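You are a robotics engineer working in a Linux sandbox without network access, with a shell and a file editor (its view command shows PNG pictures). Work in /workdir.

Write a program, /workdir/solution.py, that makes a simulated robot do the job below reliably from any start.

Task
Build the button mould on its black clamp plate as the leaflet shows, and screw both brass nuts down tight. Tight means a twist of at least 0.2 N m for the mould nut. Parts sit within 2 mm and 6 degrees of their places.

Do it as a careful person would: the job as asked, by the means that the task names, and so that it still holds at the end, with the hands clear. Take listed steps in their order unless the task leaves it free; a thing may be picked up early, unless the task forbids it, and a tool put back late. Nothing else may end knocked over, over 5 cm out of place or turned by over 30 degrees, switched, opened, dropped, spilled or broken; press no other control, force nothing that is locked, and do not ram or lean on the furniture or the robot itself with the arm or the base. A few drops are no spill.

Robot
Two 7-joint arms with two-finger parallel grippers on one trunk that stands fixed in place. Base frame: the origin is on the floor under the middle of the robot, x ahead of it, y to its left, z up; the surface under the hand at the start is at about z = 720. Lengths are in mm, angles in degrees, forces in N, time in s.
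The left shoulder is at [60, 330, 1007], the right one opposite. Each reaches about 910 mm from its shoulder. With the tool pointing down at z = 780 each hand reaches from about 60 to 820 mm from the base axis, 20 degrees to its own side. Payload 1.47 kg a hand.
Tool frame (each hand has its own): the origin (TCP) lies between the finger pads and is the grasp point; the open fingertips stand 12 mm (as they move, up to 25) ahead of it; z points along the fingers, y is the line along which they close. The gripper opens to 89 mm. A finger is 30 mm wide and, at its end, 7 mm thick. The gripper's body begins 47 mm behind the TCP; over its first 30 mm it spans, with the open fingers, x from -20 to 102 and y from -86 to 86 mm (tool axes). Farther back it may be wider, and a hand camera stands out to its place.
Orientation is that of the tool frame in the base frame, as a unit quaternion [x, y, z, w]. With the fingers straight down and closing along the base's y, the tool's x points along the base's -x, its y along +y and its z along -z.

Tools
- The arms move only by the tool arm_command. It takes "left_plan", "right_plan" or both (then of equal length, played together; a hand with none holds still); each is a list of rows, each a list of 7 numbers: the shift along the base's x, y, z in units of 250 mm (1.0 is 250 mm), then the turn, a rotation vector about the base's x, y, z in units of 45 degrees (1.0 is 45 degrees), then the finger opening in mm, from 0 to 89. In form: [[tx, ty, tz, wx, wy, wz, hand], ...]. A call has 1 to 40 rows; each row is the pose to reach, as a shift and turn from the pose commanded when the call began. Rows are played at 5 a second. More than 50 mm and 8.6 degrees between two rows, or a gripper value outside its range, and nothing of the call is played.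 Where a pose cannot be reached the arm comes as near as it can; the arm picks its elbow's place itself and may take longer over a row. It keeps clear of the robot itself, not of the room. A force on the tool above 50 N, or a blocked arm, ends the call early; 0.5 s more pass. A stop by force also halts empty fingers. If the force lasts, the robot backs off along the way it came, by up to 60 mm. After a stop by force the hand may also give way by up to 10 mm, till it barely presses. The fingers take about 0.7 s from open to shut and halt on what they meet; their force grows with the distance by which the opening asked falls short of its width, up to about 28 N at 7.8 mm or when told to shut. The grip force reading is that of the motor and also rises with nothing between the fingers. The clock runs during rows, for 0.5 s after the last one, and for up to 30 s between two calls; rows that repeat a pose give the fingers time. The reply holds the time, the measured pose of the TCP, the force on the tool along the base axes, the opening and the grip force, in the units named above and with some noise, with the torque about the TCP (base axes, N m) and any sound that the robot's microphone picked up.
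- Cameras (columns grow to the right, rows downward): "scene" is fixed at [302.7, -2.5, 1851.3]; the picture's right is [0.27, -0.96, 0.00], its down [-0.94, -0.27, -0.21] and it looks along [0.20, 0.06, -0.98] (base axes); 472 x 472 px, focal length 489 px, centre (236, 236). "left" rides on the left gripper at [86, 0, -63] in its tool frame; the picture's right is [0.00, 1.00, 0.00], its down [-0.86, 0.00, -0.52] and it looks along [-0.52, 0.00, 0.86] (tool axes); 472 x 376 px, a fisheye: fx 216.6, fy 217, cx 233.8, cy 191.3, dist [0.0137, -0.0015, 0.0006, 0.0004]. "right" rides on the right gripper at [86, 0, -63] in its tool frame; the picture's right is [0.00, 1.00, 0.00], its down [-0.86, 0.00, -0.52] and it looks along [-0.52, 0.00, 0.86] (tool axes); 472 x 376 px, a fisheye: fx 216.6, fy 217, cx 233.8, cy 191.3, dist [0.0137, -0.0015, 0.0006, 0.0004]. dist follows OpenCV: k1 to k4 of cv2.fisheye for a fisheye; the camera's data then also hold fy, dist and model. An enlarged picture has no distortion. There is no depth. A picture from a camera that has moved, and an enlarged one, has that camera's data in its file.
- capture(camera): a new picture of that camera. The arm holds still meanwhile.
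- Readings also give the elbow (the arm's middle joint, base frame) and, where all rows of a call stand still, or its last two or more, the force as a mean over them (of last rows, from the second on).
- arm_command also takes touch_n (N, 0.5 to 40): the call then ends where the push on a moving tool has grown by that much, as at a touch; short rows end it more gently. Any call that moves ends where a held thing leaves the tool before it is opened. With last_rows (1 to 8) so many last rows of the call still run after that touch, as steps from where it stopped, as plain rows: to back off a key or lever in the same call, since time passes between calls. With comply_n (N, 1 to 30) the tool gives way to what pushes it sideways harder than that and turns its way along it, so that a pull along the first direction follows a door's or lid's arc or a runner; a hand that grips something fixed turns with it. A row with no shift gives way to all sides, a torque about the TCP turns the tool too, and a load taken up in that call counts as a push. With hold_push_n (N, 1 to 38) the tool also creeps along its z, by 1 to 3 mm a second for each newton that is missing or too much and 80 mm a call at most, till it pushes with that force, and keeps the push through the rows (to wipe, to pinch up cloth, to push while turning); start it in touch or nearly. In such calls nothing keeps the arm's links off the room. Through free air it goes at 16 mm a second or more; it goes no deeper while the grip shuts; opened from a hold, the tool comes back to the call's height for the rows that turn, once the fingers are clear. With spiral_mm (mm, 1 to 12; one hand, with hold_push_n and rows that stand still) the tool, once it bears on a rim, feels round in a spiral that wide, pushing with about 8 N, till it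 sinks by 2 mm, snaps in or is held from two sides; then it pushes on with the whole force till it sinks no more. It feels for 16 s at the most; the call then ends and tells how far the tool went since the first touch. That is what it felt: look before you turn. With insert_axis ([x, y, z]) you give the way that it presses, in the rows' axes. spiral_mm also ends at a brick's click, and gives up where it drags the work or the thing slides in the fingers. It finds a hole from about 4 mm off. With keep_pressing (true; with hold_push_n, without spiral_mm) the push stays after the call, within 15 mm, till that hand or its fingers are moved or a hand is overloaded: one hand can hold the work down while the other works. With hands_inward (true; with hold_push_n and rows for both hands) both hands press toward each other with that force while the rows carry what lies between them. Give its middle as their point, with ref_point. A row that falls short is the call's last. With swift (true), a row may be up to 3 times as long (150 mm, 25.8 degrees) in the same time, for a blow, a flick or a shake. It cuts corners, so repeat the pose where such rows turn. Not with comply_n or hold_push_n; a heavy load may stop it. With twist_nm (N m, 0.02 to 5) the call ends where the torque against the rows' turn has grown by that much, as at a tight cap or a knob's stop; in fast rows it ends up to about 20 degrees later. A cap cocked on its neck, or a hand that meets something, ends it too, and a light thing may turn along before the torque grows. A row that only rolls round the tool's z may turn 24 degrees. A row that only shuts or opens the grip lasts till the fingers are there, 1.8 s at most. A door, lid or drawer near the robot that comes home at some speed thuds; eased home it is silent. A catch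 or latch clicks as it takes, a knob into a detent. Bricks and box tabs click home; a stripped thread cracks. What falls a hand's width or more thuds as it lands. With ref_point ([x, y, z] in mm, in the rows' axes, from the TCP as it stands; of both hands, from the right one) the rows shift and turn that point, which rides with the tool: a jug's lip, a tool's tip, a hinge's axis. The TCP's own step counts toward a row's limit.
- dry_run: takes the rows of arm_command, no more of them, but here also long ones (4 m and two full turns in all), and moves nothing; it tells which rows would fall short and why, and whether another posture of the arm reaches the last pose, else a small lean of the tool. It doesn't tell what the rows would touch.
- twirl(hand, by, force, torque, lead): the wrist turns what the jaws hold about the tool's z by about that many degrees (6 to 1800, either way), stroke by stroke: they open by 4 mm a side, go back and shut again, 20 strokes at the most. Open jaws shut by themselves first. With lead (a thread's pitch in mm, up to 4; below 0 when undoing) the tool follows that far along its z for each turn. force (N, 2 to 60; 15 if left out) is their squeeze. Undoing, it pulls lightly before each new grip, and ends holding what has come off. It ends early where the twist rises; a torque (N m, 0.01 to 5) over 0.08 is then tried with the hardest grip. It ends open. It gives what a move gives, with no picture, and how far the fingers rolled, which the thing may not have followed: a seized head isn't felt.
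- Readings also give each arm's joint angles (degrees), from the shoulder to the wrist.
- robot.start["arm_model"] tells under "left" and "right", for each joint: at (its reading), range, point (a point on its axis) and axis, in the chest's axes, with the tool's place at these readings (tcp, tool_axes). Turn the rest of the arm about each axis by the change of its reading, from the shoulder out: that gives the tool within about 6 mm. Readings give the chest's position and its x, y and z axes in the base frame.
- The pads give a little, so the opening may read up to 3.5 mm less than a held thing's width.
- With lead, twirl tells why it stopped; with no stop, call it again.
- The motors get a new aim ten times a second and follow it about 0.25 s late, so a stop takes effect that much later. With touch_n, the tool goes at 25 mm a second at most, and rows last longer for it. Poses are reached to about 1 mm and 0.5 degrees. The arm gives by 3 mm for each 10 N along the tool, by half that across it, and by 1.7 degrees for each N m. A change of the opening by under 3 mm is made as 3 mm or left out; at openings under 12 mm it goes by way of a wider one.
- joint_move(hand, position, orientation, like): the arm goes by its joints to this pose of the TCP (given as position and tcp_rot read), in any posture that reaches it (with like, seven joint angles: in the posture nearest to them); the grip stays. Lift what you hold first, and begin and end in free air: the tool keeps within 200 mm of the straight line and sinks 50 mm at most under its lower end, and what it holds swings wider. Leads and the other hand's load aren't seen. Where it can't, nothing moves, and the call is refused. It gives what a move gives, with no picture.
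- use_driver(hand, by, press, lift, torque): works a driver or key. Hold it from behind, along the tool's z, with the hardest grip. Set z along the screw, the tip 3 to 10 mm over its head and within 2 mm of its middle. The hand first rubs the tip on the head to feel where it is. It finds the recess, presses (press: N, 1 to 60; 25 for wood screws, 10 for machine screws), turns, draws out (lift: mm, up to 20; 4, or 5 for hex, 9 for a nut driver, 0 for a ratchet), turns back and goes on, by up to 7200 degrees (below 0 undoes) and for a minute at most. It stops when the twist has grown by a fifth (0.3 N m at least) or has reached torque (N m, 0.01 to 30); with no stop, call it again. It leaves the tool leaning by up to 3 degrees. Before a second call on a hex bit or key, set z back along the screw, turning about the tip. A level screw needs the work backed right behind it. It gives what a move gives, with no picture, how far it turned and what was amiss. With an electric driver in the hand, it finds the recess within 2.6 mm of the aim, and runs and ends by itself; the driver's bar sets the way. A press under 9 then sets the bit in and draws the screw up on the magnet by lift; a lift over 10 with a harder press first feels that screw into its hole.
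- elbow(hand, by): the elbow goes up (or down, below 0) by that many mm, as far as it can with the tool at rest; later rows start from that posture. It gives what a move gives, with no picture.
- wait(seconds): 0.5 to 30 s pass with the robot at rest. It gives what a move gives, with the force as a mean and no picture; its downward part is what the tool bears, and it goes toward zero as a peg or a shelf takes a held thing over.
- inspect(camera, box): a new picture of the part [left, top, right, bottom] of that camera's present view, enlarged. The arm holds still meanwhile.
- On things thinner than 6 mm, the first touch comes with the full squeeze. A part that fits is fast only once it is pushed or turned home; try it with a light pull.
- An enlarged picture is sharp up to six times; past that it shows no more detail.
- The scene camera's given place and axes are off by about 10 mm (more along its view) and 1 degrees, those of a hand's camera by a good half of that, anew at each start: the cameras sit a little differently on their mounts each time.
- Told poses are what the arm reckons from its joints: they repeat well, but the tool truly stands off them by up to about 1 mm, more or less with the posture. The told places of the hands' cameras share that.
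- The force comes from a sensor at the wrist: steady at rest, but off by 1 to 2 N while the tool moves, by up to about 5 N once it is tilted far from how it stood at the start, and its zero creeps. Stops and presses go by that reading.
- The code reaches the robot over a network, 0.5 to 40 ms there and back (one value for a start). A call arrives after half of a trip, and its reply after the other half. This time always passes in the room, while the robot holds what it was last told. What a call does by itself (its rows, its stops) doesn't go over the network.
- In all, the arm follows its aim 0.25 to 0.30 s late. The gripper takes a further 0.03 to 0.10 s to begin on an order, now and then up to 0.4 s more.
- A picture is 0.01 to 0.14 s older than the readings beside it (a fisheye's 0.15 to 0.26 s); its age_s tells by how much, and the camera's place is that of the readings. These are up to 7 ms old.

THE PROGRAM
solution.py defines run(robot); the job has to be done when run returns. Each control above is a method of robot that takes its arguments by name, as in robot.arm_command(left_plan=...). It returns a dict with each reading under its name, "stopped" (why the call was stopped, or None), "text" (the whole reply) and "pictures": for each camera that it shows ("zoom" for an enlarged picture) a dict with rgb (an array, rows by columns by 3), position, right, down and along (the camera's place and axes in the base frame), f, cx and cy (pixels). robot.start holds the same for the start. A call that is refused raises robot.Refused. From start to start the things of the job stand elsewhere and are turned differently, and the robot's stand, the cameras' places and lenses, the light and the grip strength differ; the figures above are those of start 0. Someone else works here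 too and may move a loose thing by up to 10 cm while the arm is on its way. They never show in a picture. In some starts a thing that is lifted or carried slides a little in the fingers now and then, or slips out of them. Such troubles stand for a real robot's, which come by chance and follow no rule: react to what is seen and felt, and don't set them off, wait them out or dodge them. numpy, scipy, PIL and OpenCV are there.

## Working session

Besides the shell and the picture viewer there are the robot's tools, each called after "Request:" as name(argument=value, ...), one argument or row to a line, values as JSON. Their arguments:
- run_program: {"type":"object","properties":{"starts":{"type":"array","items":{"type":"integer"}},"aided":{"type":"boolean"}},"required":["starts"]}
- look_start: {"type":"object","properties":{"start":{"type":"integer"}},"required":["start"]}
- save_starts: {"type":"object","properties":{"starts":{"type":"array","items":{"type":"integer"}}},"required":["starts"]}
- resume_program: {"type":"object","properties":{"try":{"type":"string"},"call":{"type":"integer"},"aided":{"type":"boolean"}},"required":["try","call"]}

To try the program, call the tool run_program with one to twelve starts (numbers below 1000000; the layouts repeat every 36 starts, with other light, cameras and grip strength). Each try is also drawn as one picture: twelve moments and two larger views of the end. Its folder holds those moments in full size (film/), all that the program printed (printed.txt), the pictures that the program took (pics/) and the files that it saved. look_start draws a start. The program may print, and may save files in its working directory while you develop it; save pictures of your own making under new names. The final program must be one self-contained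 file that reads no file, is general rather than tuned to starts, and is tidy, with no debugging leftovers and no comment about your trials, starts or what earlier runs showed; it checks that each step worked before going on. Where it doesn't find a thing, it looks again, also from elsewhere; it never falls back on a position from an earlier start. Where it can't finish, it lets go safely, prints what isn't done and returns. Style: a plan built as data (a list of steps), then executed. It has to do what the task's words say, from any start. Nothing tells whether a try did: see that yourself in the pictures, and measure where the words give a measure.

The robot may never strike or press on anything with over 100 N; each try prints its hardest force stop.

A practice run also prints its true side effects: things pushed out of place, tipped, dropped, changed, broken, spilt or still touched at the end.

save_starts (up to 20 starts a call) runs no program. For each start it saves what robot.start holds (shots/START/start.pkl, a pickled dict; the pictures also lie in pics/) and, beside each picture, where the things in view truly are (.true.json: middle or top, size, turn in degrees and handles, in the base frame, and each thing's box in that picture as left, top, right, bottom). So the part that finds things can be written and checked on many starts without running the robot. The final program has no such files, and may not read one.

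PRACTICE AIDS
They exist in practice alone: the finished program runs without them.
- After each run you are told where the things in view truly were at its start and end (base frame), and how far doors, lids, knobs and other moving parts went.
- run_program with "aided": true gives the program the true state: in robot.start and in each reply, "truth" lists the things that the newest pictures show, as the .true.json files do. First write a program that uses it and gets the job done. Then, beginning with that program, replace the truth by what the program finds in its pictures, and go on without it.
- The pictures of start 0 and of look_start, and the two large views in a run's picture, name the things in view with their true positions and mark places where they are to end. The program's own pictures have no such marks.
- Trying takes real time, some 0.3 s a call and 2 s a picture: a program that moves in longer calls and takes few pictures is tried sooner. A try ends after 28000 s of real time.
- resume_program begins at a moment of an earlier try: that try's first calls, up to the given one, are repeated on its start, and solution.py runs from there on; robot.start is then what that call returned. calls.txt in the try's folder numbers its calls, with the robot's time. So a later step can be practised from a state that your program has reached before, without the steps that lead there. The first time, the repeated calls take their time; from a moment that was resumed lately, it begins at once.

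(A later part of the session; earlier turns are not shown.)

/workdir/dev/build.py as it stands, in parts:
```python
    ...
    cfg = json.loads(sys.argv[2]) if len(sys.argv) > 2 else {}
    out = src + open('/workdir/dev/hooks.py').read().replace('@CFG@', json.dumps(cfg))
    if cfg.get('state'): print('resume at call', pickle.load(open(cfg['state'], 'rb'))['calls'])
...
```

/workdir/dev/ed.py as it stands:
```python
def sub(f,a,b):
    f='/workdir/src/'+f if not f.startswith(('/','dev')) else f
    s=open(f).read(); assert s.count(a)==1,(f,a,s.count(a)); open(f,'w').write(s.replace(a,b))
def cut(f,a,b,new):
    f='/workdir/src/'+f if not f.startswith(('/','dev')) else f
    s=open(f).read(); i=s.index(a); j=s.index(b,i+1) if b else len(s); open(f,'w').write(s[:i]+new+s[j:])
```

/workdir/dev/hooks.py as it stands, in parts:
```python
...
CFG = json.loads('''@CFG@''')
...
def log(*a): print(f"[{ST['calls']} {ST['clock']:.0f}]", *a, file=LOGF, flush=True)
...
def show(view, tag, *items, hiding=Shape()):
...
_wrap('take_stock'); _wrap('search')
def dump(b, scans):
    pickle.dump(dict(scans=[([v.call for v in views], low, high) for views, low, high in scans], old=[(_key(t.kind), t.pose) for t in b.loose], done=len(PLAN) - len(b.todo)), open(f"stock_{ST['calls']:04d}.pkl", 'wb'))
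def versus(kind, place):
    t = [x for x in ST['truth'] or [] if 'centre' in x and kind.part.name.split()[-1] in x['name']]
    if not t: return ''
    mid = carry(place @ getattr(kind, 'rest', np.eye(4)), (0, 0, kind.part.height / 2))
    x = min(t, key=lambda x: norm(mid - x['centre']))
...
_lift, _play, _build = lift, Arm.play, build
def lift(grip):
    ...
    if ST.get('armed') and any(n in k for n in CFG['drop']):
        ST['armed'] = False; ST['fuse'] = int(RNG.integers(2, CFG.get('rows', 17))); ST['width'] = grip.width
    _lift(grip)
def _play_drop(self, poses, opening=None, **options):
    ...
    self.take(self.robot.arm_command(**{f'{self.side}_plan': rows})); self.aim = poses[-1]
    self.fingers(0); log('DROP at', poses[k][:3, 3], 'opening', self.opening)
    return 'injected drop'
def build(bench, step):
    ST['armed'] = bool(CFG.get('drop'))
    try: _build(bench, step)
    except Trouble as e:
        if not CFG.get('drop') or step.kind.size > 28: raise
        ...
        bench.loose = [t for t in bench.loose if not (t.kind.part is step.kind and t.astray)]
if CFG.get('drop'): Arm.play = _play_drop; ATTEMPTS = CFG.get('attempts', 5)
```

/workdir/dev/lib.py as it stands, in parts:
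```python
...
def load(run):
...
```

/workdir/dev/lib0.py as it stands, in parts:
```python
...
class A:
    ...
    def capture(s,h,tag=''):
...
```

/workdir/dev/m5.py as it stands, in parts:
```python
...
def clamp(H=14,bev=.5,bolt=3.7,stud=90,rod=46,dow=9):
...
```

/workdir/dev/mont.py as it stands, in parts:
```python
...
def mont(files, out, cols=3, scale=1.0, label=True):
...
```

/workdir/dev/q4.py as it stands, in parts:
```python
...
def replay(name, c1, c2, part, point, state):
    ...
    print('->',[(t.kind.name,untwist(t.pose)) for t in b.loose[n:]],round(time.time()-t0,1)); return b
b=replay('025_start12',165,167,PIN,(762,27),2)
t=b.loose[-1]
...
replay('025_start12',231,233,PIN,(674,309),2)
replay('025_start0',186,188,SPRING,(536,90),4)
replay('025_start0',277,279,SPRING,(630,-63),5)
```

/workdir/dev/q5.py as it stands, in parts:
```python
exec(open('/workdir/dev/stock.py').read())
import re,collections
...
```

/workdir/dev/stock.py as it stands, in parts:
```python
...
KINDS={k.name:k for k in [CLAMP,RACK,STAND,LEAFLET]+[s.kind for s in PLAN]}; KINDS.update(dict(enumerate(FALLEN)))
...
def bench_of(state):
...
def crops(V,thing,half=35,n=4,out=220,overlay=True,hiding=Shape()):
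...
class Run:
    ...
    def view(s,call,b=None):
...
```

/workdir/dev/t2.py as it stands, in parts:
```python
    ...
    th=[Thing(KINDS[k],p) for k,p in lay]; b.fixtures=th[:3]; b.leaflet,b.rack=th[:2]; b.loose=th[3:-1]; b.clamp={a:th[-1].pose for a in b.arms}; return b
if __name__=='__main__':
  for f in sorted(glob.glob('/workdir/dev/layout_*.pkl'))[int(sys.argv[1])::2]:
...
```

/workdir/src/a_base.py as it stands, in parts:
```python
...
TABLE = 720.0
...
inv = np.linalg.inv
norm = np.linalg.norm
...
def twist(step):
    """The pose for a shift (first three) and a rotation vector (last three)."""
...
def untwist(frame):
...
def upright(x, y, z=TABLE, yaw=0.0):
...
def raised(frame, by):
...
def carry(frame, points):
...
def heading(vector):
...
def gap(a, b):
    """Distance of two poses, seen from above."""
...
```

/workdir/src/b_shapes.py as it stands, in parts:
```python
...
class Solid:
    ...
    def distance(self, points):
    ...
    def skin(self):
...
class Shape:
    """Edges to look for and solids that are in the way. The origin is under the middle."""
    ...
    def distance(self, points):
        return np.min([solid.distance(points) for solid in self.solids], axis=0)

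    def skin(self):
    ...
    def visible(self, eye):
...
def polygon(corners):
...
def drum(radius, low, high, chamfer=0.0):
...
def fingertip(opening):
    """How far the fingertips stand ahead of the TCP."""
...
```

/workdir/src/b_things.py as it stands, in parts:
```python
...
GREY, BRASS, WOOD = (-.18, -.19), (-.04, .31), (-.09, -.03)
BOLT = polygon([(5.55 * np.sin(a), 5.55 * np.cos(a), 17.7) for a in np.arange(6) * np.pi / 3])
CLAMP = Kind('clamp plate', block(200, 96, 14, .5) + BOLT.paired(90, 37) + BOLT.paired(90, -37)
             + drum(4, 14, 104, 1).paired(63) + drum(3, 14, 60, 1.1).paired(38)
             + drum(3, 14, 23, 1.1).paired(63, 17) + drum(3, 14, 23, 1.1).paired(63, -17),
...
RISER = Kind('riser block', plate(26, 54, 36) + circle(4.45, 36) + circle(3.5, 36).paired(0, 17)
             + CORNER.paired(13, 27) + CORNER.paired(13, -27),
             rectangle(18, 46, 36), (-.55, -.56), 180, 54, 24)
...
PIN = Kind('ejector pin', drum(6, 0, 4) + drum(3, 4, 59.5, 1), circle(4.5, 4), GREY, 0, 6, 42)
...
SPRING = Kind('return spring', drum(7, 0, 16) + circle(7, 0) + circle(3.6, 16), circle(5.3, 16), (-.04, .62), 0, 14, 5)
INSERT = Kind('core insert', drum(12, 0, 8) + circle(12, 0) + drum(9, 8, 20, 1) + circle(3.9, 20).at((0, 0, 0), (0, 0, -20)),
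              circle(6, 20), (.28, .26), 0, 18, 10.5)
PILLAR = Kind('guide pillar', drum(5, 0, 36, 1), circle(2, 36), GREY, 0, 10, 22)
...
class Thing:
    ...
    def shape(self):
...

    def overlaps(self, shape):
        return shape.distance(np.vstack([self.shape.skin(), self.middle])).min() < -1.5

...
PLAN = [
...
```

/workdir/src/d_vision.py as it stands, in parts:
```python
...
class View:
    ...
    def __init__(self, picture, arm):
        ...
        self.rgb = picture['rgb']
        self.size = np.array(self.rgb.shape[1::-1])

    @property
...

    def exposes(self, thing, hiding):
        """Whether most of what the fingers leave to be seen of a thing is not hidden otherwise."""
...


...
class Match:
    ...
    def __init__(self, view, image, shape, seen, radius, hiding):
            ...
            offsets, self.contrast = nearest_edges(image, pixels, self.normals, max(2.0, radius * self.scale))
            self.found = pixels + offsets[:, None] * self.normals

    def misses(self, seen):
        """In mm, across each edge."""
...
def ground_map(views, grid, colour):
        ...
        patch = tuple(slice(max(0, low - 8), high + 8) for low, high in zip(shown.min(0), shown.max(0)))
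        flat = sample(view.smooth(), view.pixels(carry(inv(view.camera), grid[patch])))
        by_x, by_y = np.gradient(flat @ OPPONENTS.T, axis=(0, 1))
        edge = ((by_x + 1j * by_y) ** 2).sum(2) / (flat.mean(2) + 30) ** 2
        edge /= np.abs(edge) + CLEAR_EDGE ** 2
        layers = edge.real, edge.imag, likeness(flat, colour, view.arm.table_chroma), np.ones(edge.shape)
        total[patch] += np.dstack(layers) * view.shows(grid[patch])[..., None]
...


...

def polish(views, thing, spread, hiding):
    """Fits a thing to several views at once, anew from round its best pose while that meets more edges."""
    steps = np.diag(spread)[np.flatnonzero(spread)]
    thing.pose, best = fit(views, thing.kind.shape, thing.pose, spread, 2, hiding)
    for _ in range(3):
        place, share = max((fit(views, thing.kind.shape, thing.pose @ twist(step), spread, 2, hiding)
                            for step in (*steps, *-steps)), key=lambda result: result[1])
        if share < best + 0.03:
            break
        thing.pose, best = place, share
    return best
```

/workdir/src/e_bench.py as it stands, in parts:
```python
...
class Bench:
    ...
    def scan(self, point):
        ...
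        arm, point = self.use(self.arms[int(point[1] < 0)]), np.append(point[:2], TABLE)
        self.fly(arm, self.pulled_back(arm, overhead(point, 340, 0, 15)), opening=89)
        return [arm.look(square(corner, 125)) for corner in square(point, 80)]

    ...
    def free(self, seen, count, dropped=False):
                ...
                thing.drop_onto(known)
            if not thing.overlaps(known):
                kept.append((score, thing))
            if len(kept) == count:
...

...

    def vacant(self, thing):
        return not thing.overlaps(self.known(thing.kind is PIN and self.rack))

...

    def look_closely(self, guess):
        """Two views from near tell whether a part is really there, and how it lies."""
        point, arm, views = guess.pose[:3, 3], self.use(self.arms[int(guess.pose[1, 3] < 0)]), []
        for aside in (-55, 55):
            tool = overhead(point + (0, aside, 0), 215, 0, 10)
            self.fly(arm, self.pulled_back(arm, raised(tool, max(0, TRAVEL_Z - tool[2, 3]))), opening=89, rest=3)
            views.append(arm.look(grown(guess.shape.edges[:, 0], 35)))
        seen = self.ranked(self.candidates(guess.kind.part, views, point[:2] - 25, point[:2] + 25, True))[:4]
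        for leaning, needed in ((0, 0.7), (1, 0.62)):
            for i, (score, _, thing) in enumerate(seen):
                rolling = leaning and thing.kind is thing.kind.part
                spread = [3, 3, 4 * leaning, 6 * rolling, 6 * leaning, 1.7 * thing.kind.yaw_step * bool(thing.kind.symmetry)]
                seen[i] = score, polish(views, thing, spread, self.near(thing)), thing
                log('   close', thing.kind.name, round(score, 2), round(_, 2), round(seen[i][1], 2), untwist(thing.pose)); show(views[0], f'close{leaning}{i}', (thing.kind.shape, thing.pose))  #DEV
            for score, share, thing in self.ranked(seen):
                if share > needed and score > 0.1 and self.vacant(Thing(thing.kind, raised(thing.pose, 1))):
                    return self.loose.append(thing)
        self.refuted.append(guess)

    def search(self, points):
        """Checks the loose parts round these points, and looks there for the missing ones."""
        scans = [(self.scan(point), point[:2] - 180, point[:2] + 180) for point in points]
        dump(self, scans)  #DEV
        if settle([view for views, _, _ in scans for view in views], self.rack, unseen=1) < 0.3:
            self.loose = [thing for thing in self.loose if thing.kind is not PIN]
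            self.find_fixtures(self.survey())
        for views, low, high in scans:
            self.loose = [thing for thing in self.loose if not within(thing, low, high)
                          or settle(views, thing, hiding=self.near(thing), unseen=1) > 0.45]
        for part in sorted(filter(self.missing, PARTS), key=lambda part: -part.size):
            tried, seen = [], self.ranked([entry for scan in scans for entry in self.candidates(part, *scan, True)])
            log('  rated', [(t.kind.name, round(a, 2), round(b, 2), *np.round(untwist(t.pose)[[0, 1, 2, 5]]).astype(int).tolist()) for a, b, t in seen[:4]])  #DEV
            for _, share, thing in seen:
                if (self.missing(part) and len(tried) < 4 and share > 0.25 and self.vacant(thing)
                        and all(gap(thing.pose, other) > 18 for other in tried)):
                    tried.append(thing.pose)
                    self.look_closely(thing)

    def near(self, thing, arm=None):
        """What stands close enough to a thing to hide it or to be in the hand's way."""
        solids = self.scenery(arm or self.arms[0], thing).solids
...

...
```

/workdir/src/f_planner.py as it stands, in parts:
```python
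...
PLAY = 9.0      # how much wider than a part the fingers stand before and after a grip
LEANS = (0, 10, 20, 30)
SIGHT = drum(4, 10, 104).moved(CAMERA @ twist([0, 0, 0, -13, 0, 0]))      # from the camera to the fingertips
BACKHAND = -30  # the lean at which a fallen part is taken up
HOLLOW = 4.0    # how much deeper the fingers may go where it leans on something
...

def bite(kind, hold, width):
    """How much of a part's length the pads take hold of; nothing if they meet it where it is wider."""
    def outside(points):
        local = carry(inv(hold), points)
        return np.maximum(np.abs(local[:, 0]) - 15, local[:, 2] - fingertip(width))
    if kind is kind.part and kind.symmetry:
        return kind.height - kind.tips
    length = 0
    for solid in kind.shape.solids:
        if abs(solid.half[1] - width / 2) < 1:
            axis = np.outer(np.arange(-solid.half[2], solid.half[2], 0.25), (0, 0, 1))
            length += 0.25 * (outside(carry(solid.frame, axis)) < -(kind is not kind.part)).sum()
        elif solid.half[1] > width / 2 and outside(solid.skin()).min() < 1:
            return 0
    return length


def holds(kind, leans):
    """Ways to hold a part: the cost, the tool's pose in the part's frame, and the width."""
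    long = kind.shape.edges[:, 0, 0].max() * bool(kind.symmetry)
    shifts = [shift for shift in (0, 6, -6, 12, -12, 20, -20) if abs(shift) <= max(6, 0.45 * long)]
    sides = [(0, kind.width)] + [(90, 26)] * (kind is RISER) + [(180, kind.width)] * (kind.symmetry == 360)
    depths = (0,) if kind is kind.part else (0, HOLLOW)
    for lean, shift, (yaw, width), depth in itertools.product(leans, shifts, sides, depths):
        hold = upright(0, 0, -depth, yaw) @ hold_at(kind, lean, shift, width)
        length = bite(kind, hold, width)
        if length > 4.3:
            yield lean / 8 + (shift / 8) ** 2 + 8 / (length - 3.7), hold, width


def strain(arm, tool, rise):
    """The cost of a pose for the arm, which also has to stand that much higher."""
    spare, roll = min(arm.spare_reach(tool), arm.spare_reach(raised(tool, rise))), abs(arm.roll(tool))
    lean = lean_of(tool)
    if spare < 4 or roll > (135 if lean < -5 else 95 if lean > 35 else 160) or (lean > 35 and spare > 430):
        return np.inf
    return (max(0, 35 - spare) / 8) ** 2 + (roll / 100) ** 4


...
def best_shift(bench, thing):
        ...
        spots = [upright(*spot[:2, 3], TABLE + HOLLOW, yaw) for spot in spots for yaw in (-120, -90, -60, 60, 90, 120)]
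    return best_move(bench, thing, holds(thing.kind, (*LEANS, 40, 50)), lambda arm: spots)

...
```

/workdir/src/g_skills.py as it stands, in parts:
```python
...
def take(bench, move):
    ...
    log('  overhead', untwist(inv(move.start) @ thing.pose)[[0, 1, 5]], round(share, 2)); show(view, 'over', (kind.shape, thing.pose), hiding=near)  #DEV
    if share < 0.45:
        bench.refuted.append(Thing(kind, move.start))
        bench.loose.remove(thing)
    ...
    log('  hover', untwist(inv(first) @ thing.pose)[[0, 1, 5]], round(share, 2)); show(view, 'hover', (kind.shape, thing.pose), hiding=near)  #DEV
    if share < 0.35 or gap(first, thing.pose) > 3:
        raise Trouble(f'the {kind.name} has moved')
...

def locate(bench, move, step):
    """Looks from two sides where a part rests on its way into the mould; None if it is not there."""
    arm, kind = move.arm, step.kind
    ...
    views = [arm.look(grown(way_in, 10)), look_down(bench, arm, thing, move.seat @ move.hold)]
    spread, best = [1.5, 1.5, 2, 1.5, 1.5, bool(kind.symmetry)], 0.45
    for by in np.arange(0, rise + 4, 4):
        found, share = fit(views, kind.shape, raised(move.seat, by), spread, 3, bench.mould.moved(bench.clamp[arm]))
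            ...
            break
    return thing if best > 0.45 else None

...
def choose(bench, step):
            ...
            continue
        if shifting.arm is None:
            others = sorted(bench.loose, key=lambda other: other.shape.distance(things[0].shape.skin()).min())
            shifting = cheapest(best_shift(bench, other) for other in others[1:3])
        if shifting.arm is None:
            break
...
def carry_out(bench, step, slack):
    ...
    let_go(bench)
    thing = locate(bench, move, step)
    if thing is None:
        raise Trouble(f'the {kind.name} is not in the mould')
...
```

```bash
cd /workdir && nproc && cat > dev/q6.py <<'E'
# share of random resting places near the mould at which some grip exists
exec(open('/workdir/dev/stock.py').read())
from multiprocessing import Pool
CASE=[(1,PIN),(2,PIN),(4,SPRING),(5,SPRING),(6,RISER),(7,RISER),(10,INSERT),(12,PILLAR),(14,SPRUE),(15,RING),(16,NUT)]
def one(a):
    (n,part),seed=CASE[a[0]],a[1]; rng=np.random.default_rng(seed*100+a[0])
    run=['025_start0','025_start13','025_start14','025_start1','025_start6'][seed%5]
    b=bench_of(f'/workdir/runs/{run}/state_{n:02d}.pkl'); cl=b.clamp[b.arms[0]]
    old=next(t for t in b.loose if t.kind is part); b.loose.remove(old)
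    kinds=[part]*(part is not PIN and part is not PILLAR and part is not SPRUE)+[k for k in FALLEN if k.part is part]
    known=b.known()
    for _ in range(300):
        k=kinds[rng.integers(len(kinds))]; p=carry(cl,(rng.uniform(-130,130),rng.uniform(-85,85),0))
        tops=[TABLE]+[s.skin()[:,2].max() for s in known.solids if s.half[:2].min()>12.8 and s.distance(np.array([[p[0],p[1],s.frame[2,3]]]))[0]<0]
        t=Thing(k,upright(p[0],p[1],max(tops),rng.uniform(0,360)))
        if known.distance(t.shape.skin()).min()>-0.3: break
    b.loose.append(t); t0=time.time()
    m=best_shift(b,t); dt=time.time()-t0
    return a[0],m.cost,k.name,np.round(np.r_[carry(inv(cl),t.pose[:3,3]),heading((inv(cl)@t.pose)[:,0])]),run,dt
if __name__=='__main__':
    N=int(sys.argv[1]); res=Pool(os.cpu_count()).map(one,[(i,s) for i in range(len(CASE)) for s in range(N)],1) if __import__('builtins').__dict__.setdefault('os',__import__('os')) else 0
    for i,(n,part) in enumerate(CASE):
        r=[x for x in res if x[0]==i]; bad=[x for x in r if not np.isfinite(x[1])]
        print(n,part.name,f'{len(r)-len(bad)}/{len(r)}','t',round(np.mean([x[5] for x in r]),1),round(max(x[5] for x in r),1),' '.join(('F' if 'fallen' in x[2] else 'U')+str(x[3].astype(int).tolist()).replace(' ','')+'s'+x[4][9:] for x in bad[:5]))
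E
time OMP_NUM_THREADS=1 OPENBLAS_NUM_THREADS=1 python dev/q6.py 30
```

```text
2
1 ejector pin 22/30 t 0.8 1.9 F[-119,81,0,125]s13 F[-84,12,14,108]s14 F[-78,19,14,-98]s6 F[-23,-5,24,-154]s0 F[-75,-84,0,-156]s13
2 ejector pin 18/30 t 0.8 1.5 F[96,-23,14,-100]s13 F[104,79,0,-130]s6 F[92,15,14,-28]s6 F[-23,4,24,121]s14 F[-38,8,24,-131]s14
4 return spring 22/30 t 2.1 6.9 U[-24,-69,0,-47]s1 F[107,50,0,123]s6 F[-37,42,14,50]s0 U[-116,54,0,20]s13 F[-40,-75,0,-14]s14
5 return spring 22/30 t 1.1 4.2 F[114,-38,0,-128]s6 F[2,-18,34,160]s1 U[64,14,14,-26]s13 F[-95,-70,0,8]s1 U[13,32,14,52]s13
6 riser block 24/30 t 0.8 1.5 F[51,-75,0,-100]s13 U[-29,-20,34,-77]s14 F[17,82,0,-12]s14 F[112,-79,0,-146]s0 F[121,43,0,-174]s13
7 riser block 29/30 t 0.8 1.4 F[7,-77,0,-180]s1
10 core insert 25/30 t 1.4 8.2 F[-41,-22,68,45]s0 F[-119,-64,0,77]s13 F[-52,-60,0,-140]s1 F[39,-11,68,59]s1 F[36,-40,14,101]s13
12 guide pillar 15/30 t 0.9 1.6 F[33,68,0,-171]s0 F[39,-4,68,91]s13 F[23,57,0,-1]s1 F[38,24,68,-94]s13 F[35,15,68,84]s14
14 sprue bush 17/30 t 1.9 10.2 F[122,-29,0,-96]s6 F[-73,74,0,-36]s0 F[126,58,0,-71]s13 F[-65,-41,14,-14]s1 F[95,-17,14,-86]s6
15 locating ring 29/30 t 1.8 5.9 U[87,-77,0,128]s6
16 mould nut 23/30 t 2.2 8.3 U[54,-78,0,-46]s6 F[-128,-83,0,-28]s0 U[-20,-82,0,-69]s13 F[54,-79,0,-35]s6 U[27,-71,0,161]s13
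real	3m40.503s
user	7m14.762s
sys	0m2.442s
```

```bash
cd /workdir && cp -r src /tmp/src_bak_1420 && python - <<'E'
exec(open('/workdir/dev/ed.py').read())
cut('f_planner.py', "def bite(", "def strain(", '''def bite(kind, hold, width):
    """How much of a part the pads take hold of; nothing if they meet it where it is wider."""
    def depth(points):
        local = carry(inv(hold), points)
        return np.minimum(15 - np.abs(local[:, 0]), fingertip(width) - local[:, 2])
    if kind.symmetry and not any(solid.drum for solid in kind.shape.solids):
        return kind.height - carry(hold, [(0, 0, fingertip(width))])[0, 2] + 15 * abs(hold[2, 0])
    if width != kind.width:     # from end to end
        return 3 + depth(carry(kind.rest, [(0, 0, 0), (0, 0, width)])).min()
    length = 0
    for solid in kind.shape.solids:
        if abs(solid.half[1] - width / 2) < 1:
            axis = np.outer(np.arange(-solid.half[2], solid.half[2], 0.25), (0, 0, 1))
            length += 0.25 * (depth(carry(solid.frame, axis)) > (kind is not kind.part)).sum()
        elif solid.half[1] > width / 2 and depth(solid.skin()).max() > -1:
            return 0
    return length


def holds(kind, leans, reach=0.0):
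    """Ways to hold a part: the cost, the tool's pose in the part's frame, and the width.
    With reach, the fingers may stand that much farther from its middle."""
    fallen = kind is not kind.part
    sides = [(0, kind.width)] + [(90, 26)] * (kind is RISER)
    if fallen and kind.symmetry:
        sides += [(90, kind.part.height)]
    if kind.symmetry == 360:
        sides += [(yaw + 180, width) for yaw, width in sides]
    for (yaw, width), lean, shift, sunk in itertools.product(sides, leans, SHIFTS, (0, HOLLOW)[:1 + fallen]):
        hold = upright(0, 0, -sunk, yaw) @ hold_at(kind, lean, shift, width)
        long = kind.shape.edges[:, 0, yaw // 90 % 2].max() * bool(kind.symmetry)
        length = bite(kind, hold, width) if abs(shift) <= max(6, 0.45 * long) + reach else 0
        if length > 4.3:
            yield abs(lean) / 8 + 4 * (lean < 0) + min(abs(shift) / 8, 3) ** 2 + 8 / (length - 3.7), hold, width


''')
sub('f_planner.py', "LEANS = (0, 10, 20, 30)\n", "LEANS = (0, 10, 20, 30)\nSHIFTS = (0, 6, -6, 12, -12, 20, -20, 28, -28, 36, -36)\n")
sub('f_planner.py', "holds(thing.kind, (*LEANS, 40, 50))", "holds(thing.kind, (*LEANS, 40, 50, -10, -20, -30), 24)")
E
cat > /tmp/t.py <<'E'
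exec(open('/workdir/dev/stock.py').read())
for k in PARTS+FALLEN:
    h=sorted(holds(k,(*LEANS,40,50,-10,-20,-30),24),key=lambda w:w[0])
    print(k.name,len(list(holds(k,LEANS))),len(h),'widths',sorted({x[2] for x in h}),'best',round(h[0][0],1),'worst',round(h[-1][0],1))
E
python /tmp/t.py; time OMP_NUM_THREADS=1 OPENBLAS_NUM_THREADS=1 python dev/q6.py 30
```

```text
ejector plate 28 99 widths [50] best 2.1 worst 18.9
ejector pin 12 43 widths [6] best 0.6 worst 19.2
retainer plate 28 99 widths [50] best 2.1 worst 18.9
return spring 9 29 widths [14] best 1.1 worst 11.2
riser block 32 180 widths [26, 54] best 1.0 worst 17.7
core plate 36 99 widths [54] best 0.9 worst 17.6
core insert 8 27 widths [18] best 1.4 worst 15.1
guide pillar 11 36 widths [10] best 0.8 worst 18.8
cavity plate 36 99 widths [54] best 0.7 worst 17.4
sprue bush 8 27 widths [22] best 1.4 worst 15.1
locating ring 6 19 widths [48] best 2.3 worst 17.1
mould nut 9 29 widths [26] best 1.2 worst 11.7
fallen ejector pin 79 235 widths [6, np.float64(59.5)] best 0.3 worst 20.4
fallen return spring 39 128 widths [14, np.float64(16.0)] best 0.7 worst 20.4
fallen riser block 64 360 widths [np.float64(36.0), 54] best 0.3 worst 17.1
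fallen guide pillar 37 157 widths [10, np.float64(36.0)] best 0.3 worst 25.5
fallen core insert 83 271 widths [np.float64(20.0), 24] best 0.7 worst 19.2
fallen core insert 24 80 widths [24] best 1.9 worst 20.2
fallen sprue bush 82 299 widths [22, np.float64(34.0)] best 0.6 worst 24.2
fallen sprue bush 61 239 widths [22, np.float64(34.0)] best 1.3 worst 21.9
fallen sprue bush 20 63 widths [22] best 1.0 worst 17.7
fallen mould nut 47 168 widths [np.float64(13.5), 26] best 0.6 worst 21.7
1 ejector pin 25/30 t 1.4 3.9 F[-119,81,0,125]s13 F[-78,19,14,-98]s6 F[-75,-84,0,-156]s13 F[60,-32,14,48]s1 F[32,-46,14,21]s6
2 ejector pin 26/30 t 1.8 4.2 F[104,79,0,-130]s6 F[92,15,14,-28]s6 F[-73,-7,14,109]s13 F[80,-58,0,167]s6
4 return spring 27/30 t 4.1 16.8 U[-116,54,0,20]s13 F[3,-69,0,-120]s6 F[-63,-19,14,-103]s1
5 return spring 28/30 t 2.2 9.9 F[114,-38,0,-128]s6 F[67,-69,0,9]s1
6 riser block 28/30 t 1.4 7.1 F[51,-75,0,-100]s13 F[121,43,0,-174]s13
7 riser block 29/30 t 1.3 8.0 F[7,-77,0,-180]s1
10 core insert 28/30 t 2.0 7.1 F[-119,-64,0,77]s13 F[36,-40,14,101]s13
12 guide pillar 28/30 t 1.7 6.9 F[44,-77,0,114]s6 F[81,-78,0,-67]s6
14 sprue bush 26/30 t 3.7 17.7 F[-30,-41,14,-7]s13 F[-39,39,14,27]s14 F[-4,-45,14,151]s14 F[-3,-45,14,-171]s6
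15 locating ring 29/30 t 2.5 7.4 U[87,-77,0,128]s6
16 mould nut 25/30 t 3.9 17.8 U[54,-78,0,-46]s6 U[-20,-82,0,-69]s13 F[54,-79,0,-35]s6 U[27,-71,0,161]s13 F[-38,-47,14,148]s6
real	6m31.937s
user	12m53.909s
sys	0m3.354s
```

```bash
cd /workdir && python - <<'E'
exec(open('/workdir/dev/ed.py').read())
sub('f_planner.py', "    if fallen and kind.symmetry:\n", "    if fallen and abs(kind.rest[2, 2]) < 0.1:\n")
sub('b_things.py', "BOLT = polygon([(5.55 * np.sin(a), 5.55 * np.cos(a), 17.7) for a in np.arange(6) * np.pi / 3])\n", "BOLT = polygon([(5.55 * np.sin(a), 5.55 * np.cos(a), 17.7) for a in np.arange(6) * np.pi / 3])\nBOLT.solids = drum(4.8, 14, 17.7).solids\n")
# stale edges
sub('d_vision.py', "        self.size = np.array(self.rgb.shape[1::-1])\n", "        self.size, self.fresh = np.array(self.rgb.shape[1::-1]), np.ones(self.rgb.shape[:2], np.float32)\n")
sub('d_vision.py', "    def exposes(self", '''    def discount(self, shape):
        """From now on, the edges of what is known to be there count for nothing else."""
        edges = Shape(shape.edges[self.shows(shape.edges[:, 0])], shape.solids).visible(self.camera[:3, 3])
        ends = carry(inv(self.camera), edges[:, :1] + edges[:, 1:] * [[-1.2], [1.2]])
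        for (start, end), depth in zip(np.rint(self.pixels(ends)).astype(int).tolist(), ends[:, 0, 2]):
            cv2.line(self.fresh, start, end, 0, int(np.clip(2.2 * self.focal / depth, 1, 30)))

    def exposes(self''')
sub('d_vision.py', "            self.found = pixels + offsets[:, None] * self.normals\n", "            self.found = pixels + offsets[:, None] * self.normals\n            self.contrast *= sample(view.fresh, self.found[None])[0]\n")
sub('d_vision.py', """        flat = sample(view.smooth(), view.pixels(carry(inv(view.camera), grid[patch])))
""", """        pixels = view.pixels(carry(inv(view.camera), grid[patch]))
        flat = sample(view.smooth(), pixels)
""")
sub('d_vision.py', "        edge /= np.abs(edge) + CLEAR_EDGE ** 2\n", "        edge *= sample(view.fresh, pixels) / (np.abs(edge) + CLEAR_EDGE ** 2)\n")
cut('d_vision.py', "def polish(", None, '''def polish(views, thing, spread, hiding):
    """Fits a thing to several views at once, anew from round its best pose while that meets more edges."""
    def tried(step):
        place, share = fit(views, thing.kind.shape, thing.pose @ twist(step), spread, 2, hiding)
        moved = Thing(thing.kind, place)
        sunk = moved.shape.skin()[:, 2].min() < TABLE - 2 or (apart and moved.overlaps(hiding, 2.5))
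        return (thing.pose, 0.0) if sunk else (place, share)
    steps, apart = np.diag(spread)[np.flatnonzero(spread)], not thing.overlaps(hiding, 2.5)
    thing.pose, best = tried(np.zeros(6))
    for _ in range(3):
        place, share = max(map(tried, (*steps, *-steps)), key=lambda result: result[1])
        if share < best + 0.03:
            break
        thing.pose, best = place, share
    return best
''')
sub('b_things.py', """    def overlaps(self, shape):
        return shape.distance(np.vstack([self.shape.skin(), self.middle])).min() < -1.5""", """    def overlaps(self, shape, by=1.5):
        return shape.distance(np.vstack([self.shape.skin(), self.middle])).min() < -by""")
sub('b_shapes.py', "        return np.min([solid.distance(points) for solid in self.solids], axis=0)", "        return np.min([np.full(len(points), np.inf)] + [solid.distance(points) for solid in self.solids], axis=0)")
E
cat > dev/q7.py <<'E'
# level-1 ranking on recorded local searches
exec(open('/workdir/dev/stock.py').read())
import re,os
from multiprocessing import Pool
def cases():
    for d in sorted(glob.glob('/workdir/runs/02[456]_*')):
        for f in sorted(glob.glob(d+'/stock_*.pkl')):
            s=pickle.load(open(f,'rb'))
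            if 'scans' in s and len(s['scans'])==1: yield d.split('/')[-1],f
def one(a):
    name,f=a; s=pickle.load(open(f,'rb')); R=Run(name); b=bench_of(f"{R.dir}/state_{s['done']:02d}.pkl")
    b.loose=[Thing(KINDS[k],p) for k,p in s['old']]; part=PLAN[s['done']].kind
    if not b.missing(part): return None
    calls,lo,hi=s['scans'][0]; out=[]
    for disc in (0,1):
        V=[R.view(c,b) for c in calls]
        if disc:
            for v in V: v.discount(b.scenery(v.arm))
        seen=b.ranked(b.candidates(part,V,lo,hi,True)); seen=[e for e in seen if b.vacant(e[2])]
        if not seen: out.append('none'); continue
        top=seen[0]; other=next((e for e in seen if gap(e[2].pose,top[2].pose)>25),None)
        out.append(f"{'F' if top[2].kind is not part else 'U'} {np.round(top[2].pose[:3,3]).astype(int).tolist()} {top[0]:.2f} {top[1]:.2f}"+(f" next {other[0]:.2f} {other[1]:.2f}" if other else ''))
    return f"{name[:3]}s{name[9:]} {f[-8:-4]} {part.name.split()[-1]:7s} "+' || '.join(out)
if __name__=='__main__':
    for r in Pool(2).imap(one,list(cases())):
        if r and any(k in r for k in sys.argv[1:]): print(r,flush=True)
E
time OMP_NUM_THREADS=1 OPENBLAS_NUM_THREADS=1 python dev/q7.py pin pillar bush spring insert
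```

```text
024s10 0357 insert  U [411, 69, 720] 0.44 0.92 next 0.13 0.34 || U [411, 69, 720] 0.44 0.92 next 0.10 0.11
024s11 0354 insert  U [567, -345, 720] 0.78 0.85 next 0.13 0.23 || U [567, -345, 720] 0.78 0.85
024s11 0438 insert  U [508, -296, 720] 0.68 0.84 next 0.15 0.22 || U [508, -296, 720] 0.68 0.84 next 0.10 0.18
024s11 0497 insert  U [510, -295, 720] 0.70 0.86 next 0.23 0.17 || U [510, -295, 720] 0.70 0.86 next 0.09 0.10
024s6 0134 pin     U [835, -18, 724] 0.60 0.73 next 0.60 0.31 || U [835, -17, 724] 0.60 0.48 next 0.41 0.28
024s6 0239 spring  U [577, 290, 720] 0.44 1.00 next 0.14 0.63 || U [577, 290, 720] 0.44 1.00 next 0.08 0.10
024s9 0357 insert  F [715, 206, 720] 0.52 0.79 next 0.18 0.33 || F [715, 206, 720] 0.52 0.79
025s0 0184 spring  F [536, 90, 720] 0.32 0.74 next 0.16 0.32 || F [536, 90, 720] 0.32 0.74 next 0.16 0.19
025s0 0258 spring  F [624, -66, 720] 0.30 0.61 next 0.15 0.50 || F [624, -66, 720] 0.30 0.61 next 0.11 0.29
025s12 0113 pin     U [735, 34, 724] 0.60 0.91 next 0.60 0.27 || U [735, 34, 724] 0.60 0.88 next 0.19 0.29
026s1 0133 pin     F [488, 132, 720] 0.40 0.66 next 0.26 0.55 || F [488, 132, 720] 0.40 0.66 next 0.22 0.26
026s1 0561 pin     U [737, 181, 724] 0.60 1.00 next 0.60 0.27 || U [737, 181, 724] 0.60 1.00 next 0.60 0.15
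026s1 0632 spring  U [482, 68, 720] 0.75 0.96 next 0.11 0.55 || U [482, 68, 720] 0.75 0.96 next 0.13 0.21
026s1 0679 spring  F [650, 188, 738] 0.13 0.47 next 0.16 0.42 || F [628, 140, 754] 0.09 0.19 next 0.10 0.00
026s1 1242 insert  none || U [439, -92, 739] 0.11 0.19
026s1 1699 pillar  U [649, 189, 737] 0.90 0.90 next 0.51 0.65 || F [508, 103, 720] 0.51 0.65 next 0.25 0.47
026s1 1806 pillar  F [481, -188, 720] 0.46 0.74 next 0.91 0.73 || F [481, -188, 720] 0.46 0.74 next 0.29 0.37
026s1 1901 bush    U [566, -247, 720] 0.96 0.86 next 0.17 0.34 || U [566, -247, 720] 0.96 0.86 next 0.13 0.27
026s3 0135 pin     F [528, -153, 720] 0.40 0.63 next 0.60 0.41 || F [528, -153, 720] 0.40 0.63 next 0.23 0.26
026s3 0202 pin     U [733, -18, 724] 0.60 1.00 next 0.20 0.70 || U [733, -18, 724] 0.60 1.00 next 0.60 0.12
026s3 0274 spring  U [616, 20, 720] 0.58 1.00 next 0.14 0.54 || U [616, 20, 720] 0.58 1.00 next 0.10 0.15
026s3 0323 spring  U [617, -156, 734] 0.27 0.95 next 0.25 0.43 || F [719, -67, 736] 0.11 0.29 next 0.09 0.22
026s4 0550 spring  U [627, -112, 734] 0.63 1.00 next 0.15 0.30 || U [627, -112, 734] 0.63 1.00 next 0.09 0.17
026s4 0599 spring  F [698, 39, 738] 0.12 0.51 next 0.12 0.43 || F [573, -48, 720] 0.08 0.36 next 0.10 0.41
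026s6 0255 pin     F [611, -83, 720] 0.41 0.70 next 0.40 0.50 || F [611, -83, 720] 0.41 0.70 next 0.40 0.50
026s6 0585 spring  F [699, 19, 720] 0.27 0.58 next 0.10 0.59 || F [699, 19, 720] 0.27 0.58 next 0.24 0.29
026s6 0896 spring  U [529, 230, 720] 0.58 0.80 next 0.30 0.83 || U [529, 230, 720] 0.58 0.80 next 0.30 0.83
026s6 1216 insert  U [360, 9, 720] 0.65 0.87 next 0.12 0.21 || U [360, 9, 720] 0.65 0.87 next 0.09 0.11
026s6 1327 pillar  F [612, -125, 720] 0.48 0.73 next 0.51 0.63 || F [612, -125, 720] 0.48 0.73 next 0.51 0.63
026s6 1419 bush    F [628, -34, 720] 0.27 0.62 next 0.50 0.44 || F [628, -34, 720] 0.27 0.62 next 0.33 0.26
real	4m18.097s
user	8m19.688s
sys	0m5.034s
```

```bash
cd /workdir && cat > /tmp/t.py <<'E'
exec(open('/workdir/dev/stock.py').read())
R=Run('026_start3'); s=pickle.load(open(R.dir+'/stock_0323.pkl','rb')); b=bench_of(f"{R.dir}/state_{s['done']:02d}.pkl")
b.loose=[Thing(KINDS[k],p) for k,p in s['old']]; calls,lo,hi=s['scans'][0]
V=[R.view(c,b) for c in calls]; t=Thing(SPRING,upright(617,-156,734))
ims=crops(V,t,30,2,380,False)
print([(round(a,2),x.pose[:3,3]) for a,x in sightings(V,SPRING,np.array([600,-175]),np.array([640,-135]),floor=734)[:3]])
for v in V: v.discount(b.scenery(v.arm))
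print([(round(a,2),x.pose[:3,3]) for a,x in sightings(V,SPRING,np.array([600,-175]),np.array([640,-135]),floor=734)[:3]])
for v in V: v.rgb=(v.rgb*(0.4+0.6*v.fresh[...,None])).astype(np.uint8); v.rgb[...,2][v.fresh<.5]=200
mont(ims+crops(V,t,30,2,380),'/tmp/a.png',4)
E
python /tmp/t.py
```

```text
[(0.26, array([ 618., -156.,  734.])), (0.11, array([ 628., -141.,  734.])), (0.09, array([ 620., -141.,  734.]))]
[(0.16, array([ 618., -159.,  734.])), (0.04, array([ 627., -154.,  734.]))]
```

View /tmp/a.png

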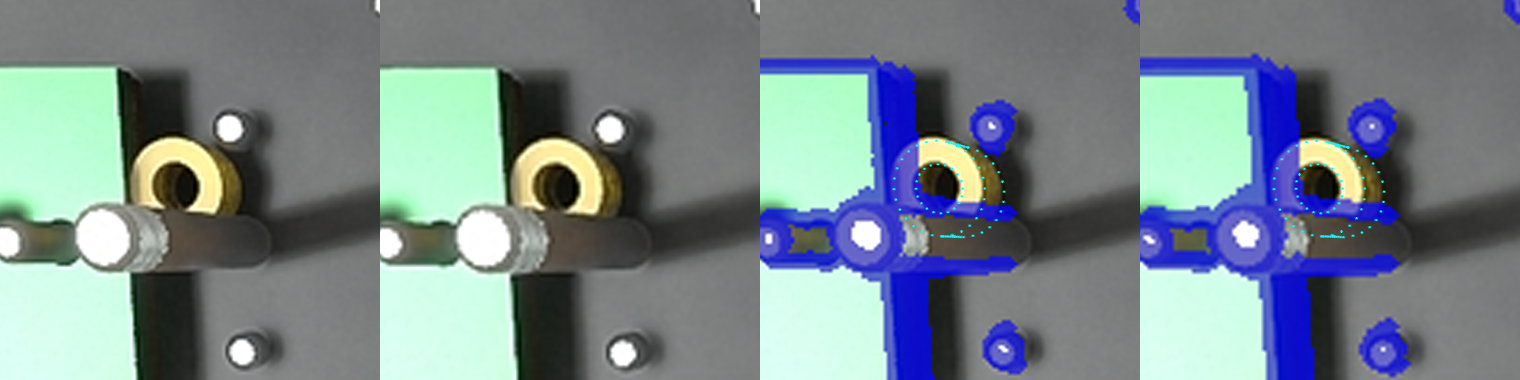

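```bash
cd /workdir && python - <<'E'
exec(open('/workdir/dev/ed.py').read())
sub('d_vision.py', "        self.size, self.fresh = np.array(self.rgb.shape[1::-1]), np.ones(self.rgb.shape[:2], np.float32)\n", "        self.size, self.known_edges = np.array(self.rgb.shape[1::-1]), np.zeros((*self.rgb.shape[:2], 2), np.float32)\n")
cut('d_vision.py', "    def discount(", "    def exposes(", '''    def discount(self, shape):
        """From now on, the edges of what is known to be there count for nothing else."""
        edges = Shape(shape.edges[self.shows(shape.edges[:, 0])], shape.solids).visible(self.camera[:3, 3])
        ends = carry(inv(self.camera), edges[:, :1] + edges[:, 1:] * [[-1.2], [1.2]])
        for (start, end), depth in zip(self.pixels(ends), ends[:, 0, 2]):
            way = (end - start) / max(norm(end - start), 1e-9)
            cv2.line(self.known_edges, *np.rint([start, end]).astype(int).tolist(), (way[1], -way[0]),
                     int(np.clip(2 * self.focal / depth, 1, 30)))

''')
sub('d_vision.py', "            self.contrast *= sample(view.fresh, self.found[None])[0]\n", "            self.contrast *= np.abs((sample(view.known_edges, self.found[None])[0] * self.normals).sum(1)) < 0.93\n")
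sub('d_vision.py', "        edge *= sample(view.fresh, pixels) / (np.abs(edge) + CLEAR_EDGE ** 2)\n", "        edge *= (1 - 0.6 * norm(sample(view.known_edges, pixels), axis=2)) / (np.abs(edge) + CLEAR_EDGE ** 2)\n")
cut('e_bench.py', "    def look_closely(", "    def near(", '''    def look_closely(self, guess):
        """Two views from near give the likeliest way for a part to lie there, with score and share."""
        point, arm, views = guess.pose[:3, 3], self.use(self.arms[int(guess.pose[1, 3] < 0)]), []
        for aside in (-55, 55):
            tool = overhead((max(point[0], 330), point[1] + aside, point[2]), 215, 0, 10)
            self.fly(arm, self.pulled_back(arm, raised(tool, max(0, TRAVEL_Z - tool[2, 3]))), opening=89, rest=3)
            views.append(arm.look(grown(guess.shape.edges[:, 0], 35)))
            views[-1].discount(self.scenery(arm))
        seen = self.ranked(self.candidates(guess.kind.part, views, point[:2] - 25, point[:2] + 25, True))
        rated = []
        for leaning in (0, 1):
            for score, _, start in seen[:4]:
                thing, kind = Thing(start.kind, start.pose), start.kind
                spread = [3, 3, 4 * leaning, 6 * leaning * (kind is kind.part), 6 * leaning,
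                          1.7 * kind.yaw_step * bool(kind.symmetry)]
                share = polish(views, thing, spread, self.near(thing)) - 0.12 * leaning
                log('   close', thing.kind.name, round(score, 2), round(_, 2), round(share, 2), untwist(thing.pose)); show(views[0], f'close{leaning}{seen.index((score, _, start))}', (thing.kind.shape, thing.pose))  #DEV
                thing.pose = raised(thing.pose, max(0, TABLE - thing.shape.skin()[:, 2].min()))
                if self.vacant(Thing(kind, raised(thing.pose, 1.5))):
                    rated = self.ranked(rated + [(score, share, thing)])
            if rated and rated[0][1] > 0.75:
                break
        return rated[:1]

    def find(self, part, scans):
        """Looks closely at the best sightings of a part, and believes the clear ones, or else the best one."""
        tried, doubtful = [], []
        seen = self.ranked([entry for scan in scans for entry in self.candidates(part, *scan, True)])
        log('  rated', [(t.kind.name, round(a, 2), round(b, 2), *np.round(untwist(t.pose)[[0, 1, 2, 5]]).astype(int).tolist()) for a, b, t in seen[:4]])  #DEV
        for _, share, guess in seen:
            if (self.missing(part) and len(tried) < 4 and share > 0.25 and self.vacant(guess)
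                    and all(gap(guess.pose, other.pose) > 18 for other in tried)):
                tried.append(guess)
                for score, share, thing in self.look_closely(guess):
                    if share > 0.65 and score > 0.15:
                        self.loose.append(thing)
                    elif share > 0.42 and score * share > 0.06:
                        doubtful.append((score, share, thing))
        for _, _, thing in self.ranked(doubtful)[:min(1, self.missing(part))]:
            self.loose.append(thing)
        self.refuted += [guess for guess in tried if all(gap(guess.pose, thing.pose) > 18 for thing in self.loose)]

    def search(self, points):
        """Checks the loose parts round these points, and looks there for the missing ones."""
        scans = [(self.scan(point), point[:2] - 180, point[:2] + 180) for point in points]
        dump(self, scans)  #DEV
        every_view = [view for views, _, _ in scans for view in views]
        if settle(every_view, self.rack, unseen=1) < 0.3:
            self.loose = [thing for thing in self.loose if thing.kind is not PIN]
            self.find_fixtures(self.survey())
        for views, low, high in scans:
            self.loose = [thing for thing in self.loose if not within(thing, low, high)
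                          or settle(views, thing, hiding=self.near(thing), unseen=1) > 0.45]
        for view in every_view:
            view.discount(self.scenery(view.arm))
        for part in sorted(filter(self.missing, PARTS), key=lambda part: -part.size):
            self.find(part, scans)

''')
sub('e_bench.py', "        self.fly(arm, self.pulled_back(arm, overhead(point, 340, 0, 15)), opening=89)", "        self.fly(arm, self.pulled_back(arm, overhead((max(point[0], 340), *point[1:]), 340, 0, 15)), opening=89)")
# seat check
sub('g_skills.py', '''def locate(bench, move, step):
    """Looks from two sides where a part rests on its way into the mould; None if it is not there."""''', '''def locate(bench, move, step, needed):
    """Looks from two sides where a part rests on its way into the mould; None if it shows less
    than the needed share of its edges."""''')
sub('g_skills.py', "bool(kind.symmetry)], 0.45\n", "bool(kind.symmetry)], needed\n")
sub('g_skills.py', "    return thing if best > 0.45 else None", "    return thing if best > needed else None")
sub('g_skills.py', "    thing = locate(bench, move, step)\n    if thing is None:", "    thing = locate(bench, move, step, 0.55)\n    if thing is None:")
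sub('g_skills.py', "            thing = locate(bench, move, step)\n", "            thing = locate(bench, move, step, 0.65)\n")
sub('g_skills.py', """            others = sorted(bench.loose, key=lambda other: other.shape.distance(things[0].shape.skin()).min())
            shifting = cheapest(best_shift(bench, other) for other in others[1:3])
""", """            shifting = cheapest(best_shift(bench, other) for other in bench.loose if other is not things[0]
                                and other.shape.distance(things[0].shape.skin()).min() < 45)
""")
sub('g_skills.py', """        if shifting.arm is None:
            break
        log('SHIFT'""", """        if shifting.arm is None:
            bench.loose.remove(things[0])
            break
        log('SHIFT'""")
s=open('dev/hooks.py').read()
i=s.index("    try: _build(bench, step)"); j=s.index("if CFG.get('drop'): Arm.play")
s=s[:i]+"    _build(bench, step)\n"+s[j:]
s=s.replace("log('DROP at', poses[k][:3, 3], 'opening', self.opening)","log('DROP at', poses[k][:3, 3], 'opening', self.opening); ST['dropped'] = ST['kind']")
s=s.replace("ST['width'] = grip.width","ST['width'] = grip.width; ST['kind'] = k")
s=s.replace("def dump(b, scans):\n","""def dump(b, scans):
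    k = b.todo[0].kind.name
    if len(scans) == 1 and CFG.get('drop'):
        t = b.arms[0].robot.capture(camera=scans[0][0][0].arm.side).get('truth') or []
        log('TRUTH', [(x['name'], x['centre'], x.get('yaw'), x.get('tilt')) for x in t if k in x['name'] and 'centre' in x])
""")
open('dev/hooks.py','w').write(s)
E
time OMP_NUM_THREADS=1 OPENBLAS_NUM_THREADS=1 python dev/q7.py pin pillar bush "s3 0323" | cut -d'|' -f1,3 | sed -E 's/^(.{20}).*\|/\1/'
```

```text
024s6 0134 pin     U U [835, -18, 724] 0.60 0.73 next 0.60 0.29
025s12 0113 pin      U [735, 34, 724] 0.60 0.90 next 0.60 0.23
026s1 0133 pin     F F [488, 132, 720] 0.40 0.66 next 0.24 0.42
026s1 0561 pin     U U [737, 181, 724] 0.60 1.00 next 0.60 0.26
026s1 1699 pillar  U F [508, 103, 720] 0.51 0.65 next 0.25 0.47
026s1 1806 pillar  F F [481, -188, 720] 0.46 0.74 next 0.52 0.58
026s1 1901 bush    U U [566, -247, 720] 0.96 0.86 next 0.15 0.30
026s3 0135 pin     F F [528, -153, 720] 0.40 0.63 next 0.20 0.53
026s3 0202 pin     U U [733, -18, 724] 0.60 1.00 next 0.60 0.25
026s3 0323 spring  U F [718, -66, 736] 0.10 0.26 next 0.10 0.25
026s6 0255 pin     F F [611, -83, 720] 0.41 0.70 next 0.40 0.50
026s6 1327 pillar  F F [612, -125, 720] 0.48 0.73 next 0.51 0.63
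026s6 1419 bush    F F [628, -34, 720] 0.27 0.62 next 0.33 0.26
real	4m12.560s
user	8m10.818s
sys	0m4.793s
```

```bash
cd /workdir && python - <<'E'
exec(open('/workdir/dev/ed.py').read())
sub('e_bench.py', "            if not thing.overlaps(known):\n", "            if not thing.overlaps(known, 4 if dropped else 1.5):\n")
sub('e_bench.py', "share > 0.25 and self.vacant(guess)\n", "share > 0.25 and self.vacant(guess, 3)\n")
sub('e_bench.py', """    def vacant(self, thing):
        return not thing.overlaps(self.known(thing.kind is PIN and self.rack))""", """    def vacant(self, thing, within_mm=1.5):
        return not thing.overlaps(self.known(thing.kind is PIN and self.rack), within_mm)""")
sub('e_bench.py', "if self.vacant(Thing(kind, raised(thing.pose, 1.5))):", "if self.vacant(thing, 2.6):")
sub('dev/q7.py', "for disc in (0,1):", "for disc in (1,):")
sub('dev/q7.py', "b.vacant(e[2])", "b.vacant(e[2],3)")
sub('dev/q7.py', "    if not b.missing(part): return None", "    if not b.missing(part) or not any(k in name[:3]+'s'+name[9:]+' '+f[-8:-4]+' '+part.name for k in sys.argv[1:]): return None")
sub('dev/q7.py', "        if r and any(k in r for k in sys.argv[1:]): print", "        if r: print")
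E
OMP_NUM_THREADS=1 OPENBLAS_NUM_THREADS=1 python dev/q7.py "s3 0323" "s1 0133" "s1 0679"
python - <<'E'
s=open('/workdir/dev/q4.py').read()
s=s[:s.index("    t0=time.time()")]+"""    t0=time.time(); r=b.look_closely(Thing(part,upright(*point)))
    print('->',[(t.kind.name,round(a,2),round(c,2),untwist(t.pose)) for a,c,t in r],round(time.time()-t0,1)); return b
def log(*a): pass
replay('025_start12',165,167,PIN,(762,27),2)
replay('025_start12',169,171,PIN,(627,45),2)
replay('025_start12',231,233,PIN,(674,309),2)
replay('026_start4',121,123,PIN,(551,-51),1)
replay('026_start4',125,127,PIN,(698,-139),1)
replay('026_start4',130,132,PIN,(697,39),1)
replay('026_start3',325,327,SPRING,(617,-156),5)
replay('025_start0',186,188,SPRING,(536,90),4)
replay('025_start0',277,279,SPRING,(630,-63),5)
"""
open('/workdir/dev/q4.py','w').write(s)
E
python dev/q4.py
```

```text
026s1 0133 pin     F [488, 132, 720] 0.40 0.66 next 0.24 0.42
026s1 0679 spring  F [628, 140, 754] 0.09 0.18 next 0.11 0.14
026s3 0323 spring  U [619, -159, 734] 0.22 0.50 next 0.10 0.26
-> [('fallen ejector pin', 0.17, 0.68, array([ 759.45,   26.81,  731.88,  -31.68,    1.03, -165.86]))] 7.5
-> [('ejector pin', 0.46, 0.31, array([651.53,  44.48, 737.7 ,   0.  ,   0.  ,   0.  ]))] 5.6
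-> [('fallen ejector pin', 0.18, 0.27, array([ 659.17,  331.35,  737.54,   -2.04,    8.92, -177.42]))] 3.4
-> [('fallen ejector pin', 0.43, 0.53, array([551.52, -49.85, 720.  ,   0.  ,   0.  , 179.47]))] 4.0
-> [('fallen ejector pin', 0.2, 0.35, array([ 705.63, -119.5 ,  734.  ,    0.  ,    0.  ,  -89.93]))] 7.5
-> [('ejector pin', 0.12, 0.26, array([705.59,  17.06, 732.68,  -2.07,  -3.38,   0.  ]))] 8.1
-> [('return spring', 0.46, 0.98, array([ 617.51, -155.14,  734.  ,    0.  ,    0.  ,    0.  ]))] 1.9
-> [('fallen return spring', 0.16, 0.72, array([537.04,  90.95, 720.  ,   0.  ,   0.  , 156.22]))] 2.6
-> [('fallen return spring', 0.21, 0.82, array([630.82, -62.83, 720.  ,   0.  ,   0.  , 101.05]))] 1.1
```

```bash
cd /workdir && python - <<'E'
exec(open('/workdir/dev/ed.py').read())
sub('e_bench.py', "if share > 0.65 and score > 0.15:", "if share > 0.58 and score > 0.15:")
sub('g_skills.py', "    if share < 0.45:\n        bench.refuted", "    needed = 0.35 if thing.astray else 0.45\n    if share < needed:\n        bench.refuted")
sub('g_skills.py', "    if share < 0.35 or gap(first", "    if share < needed - 0.1 or gap(first")
E
python dev/build.py dev '{"drop":["pin","spring","insert","pillar","sprue","nut","riser","ring","plate"]}'
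```

```text
1761 lines
```

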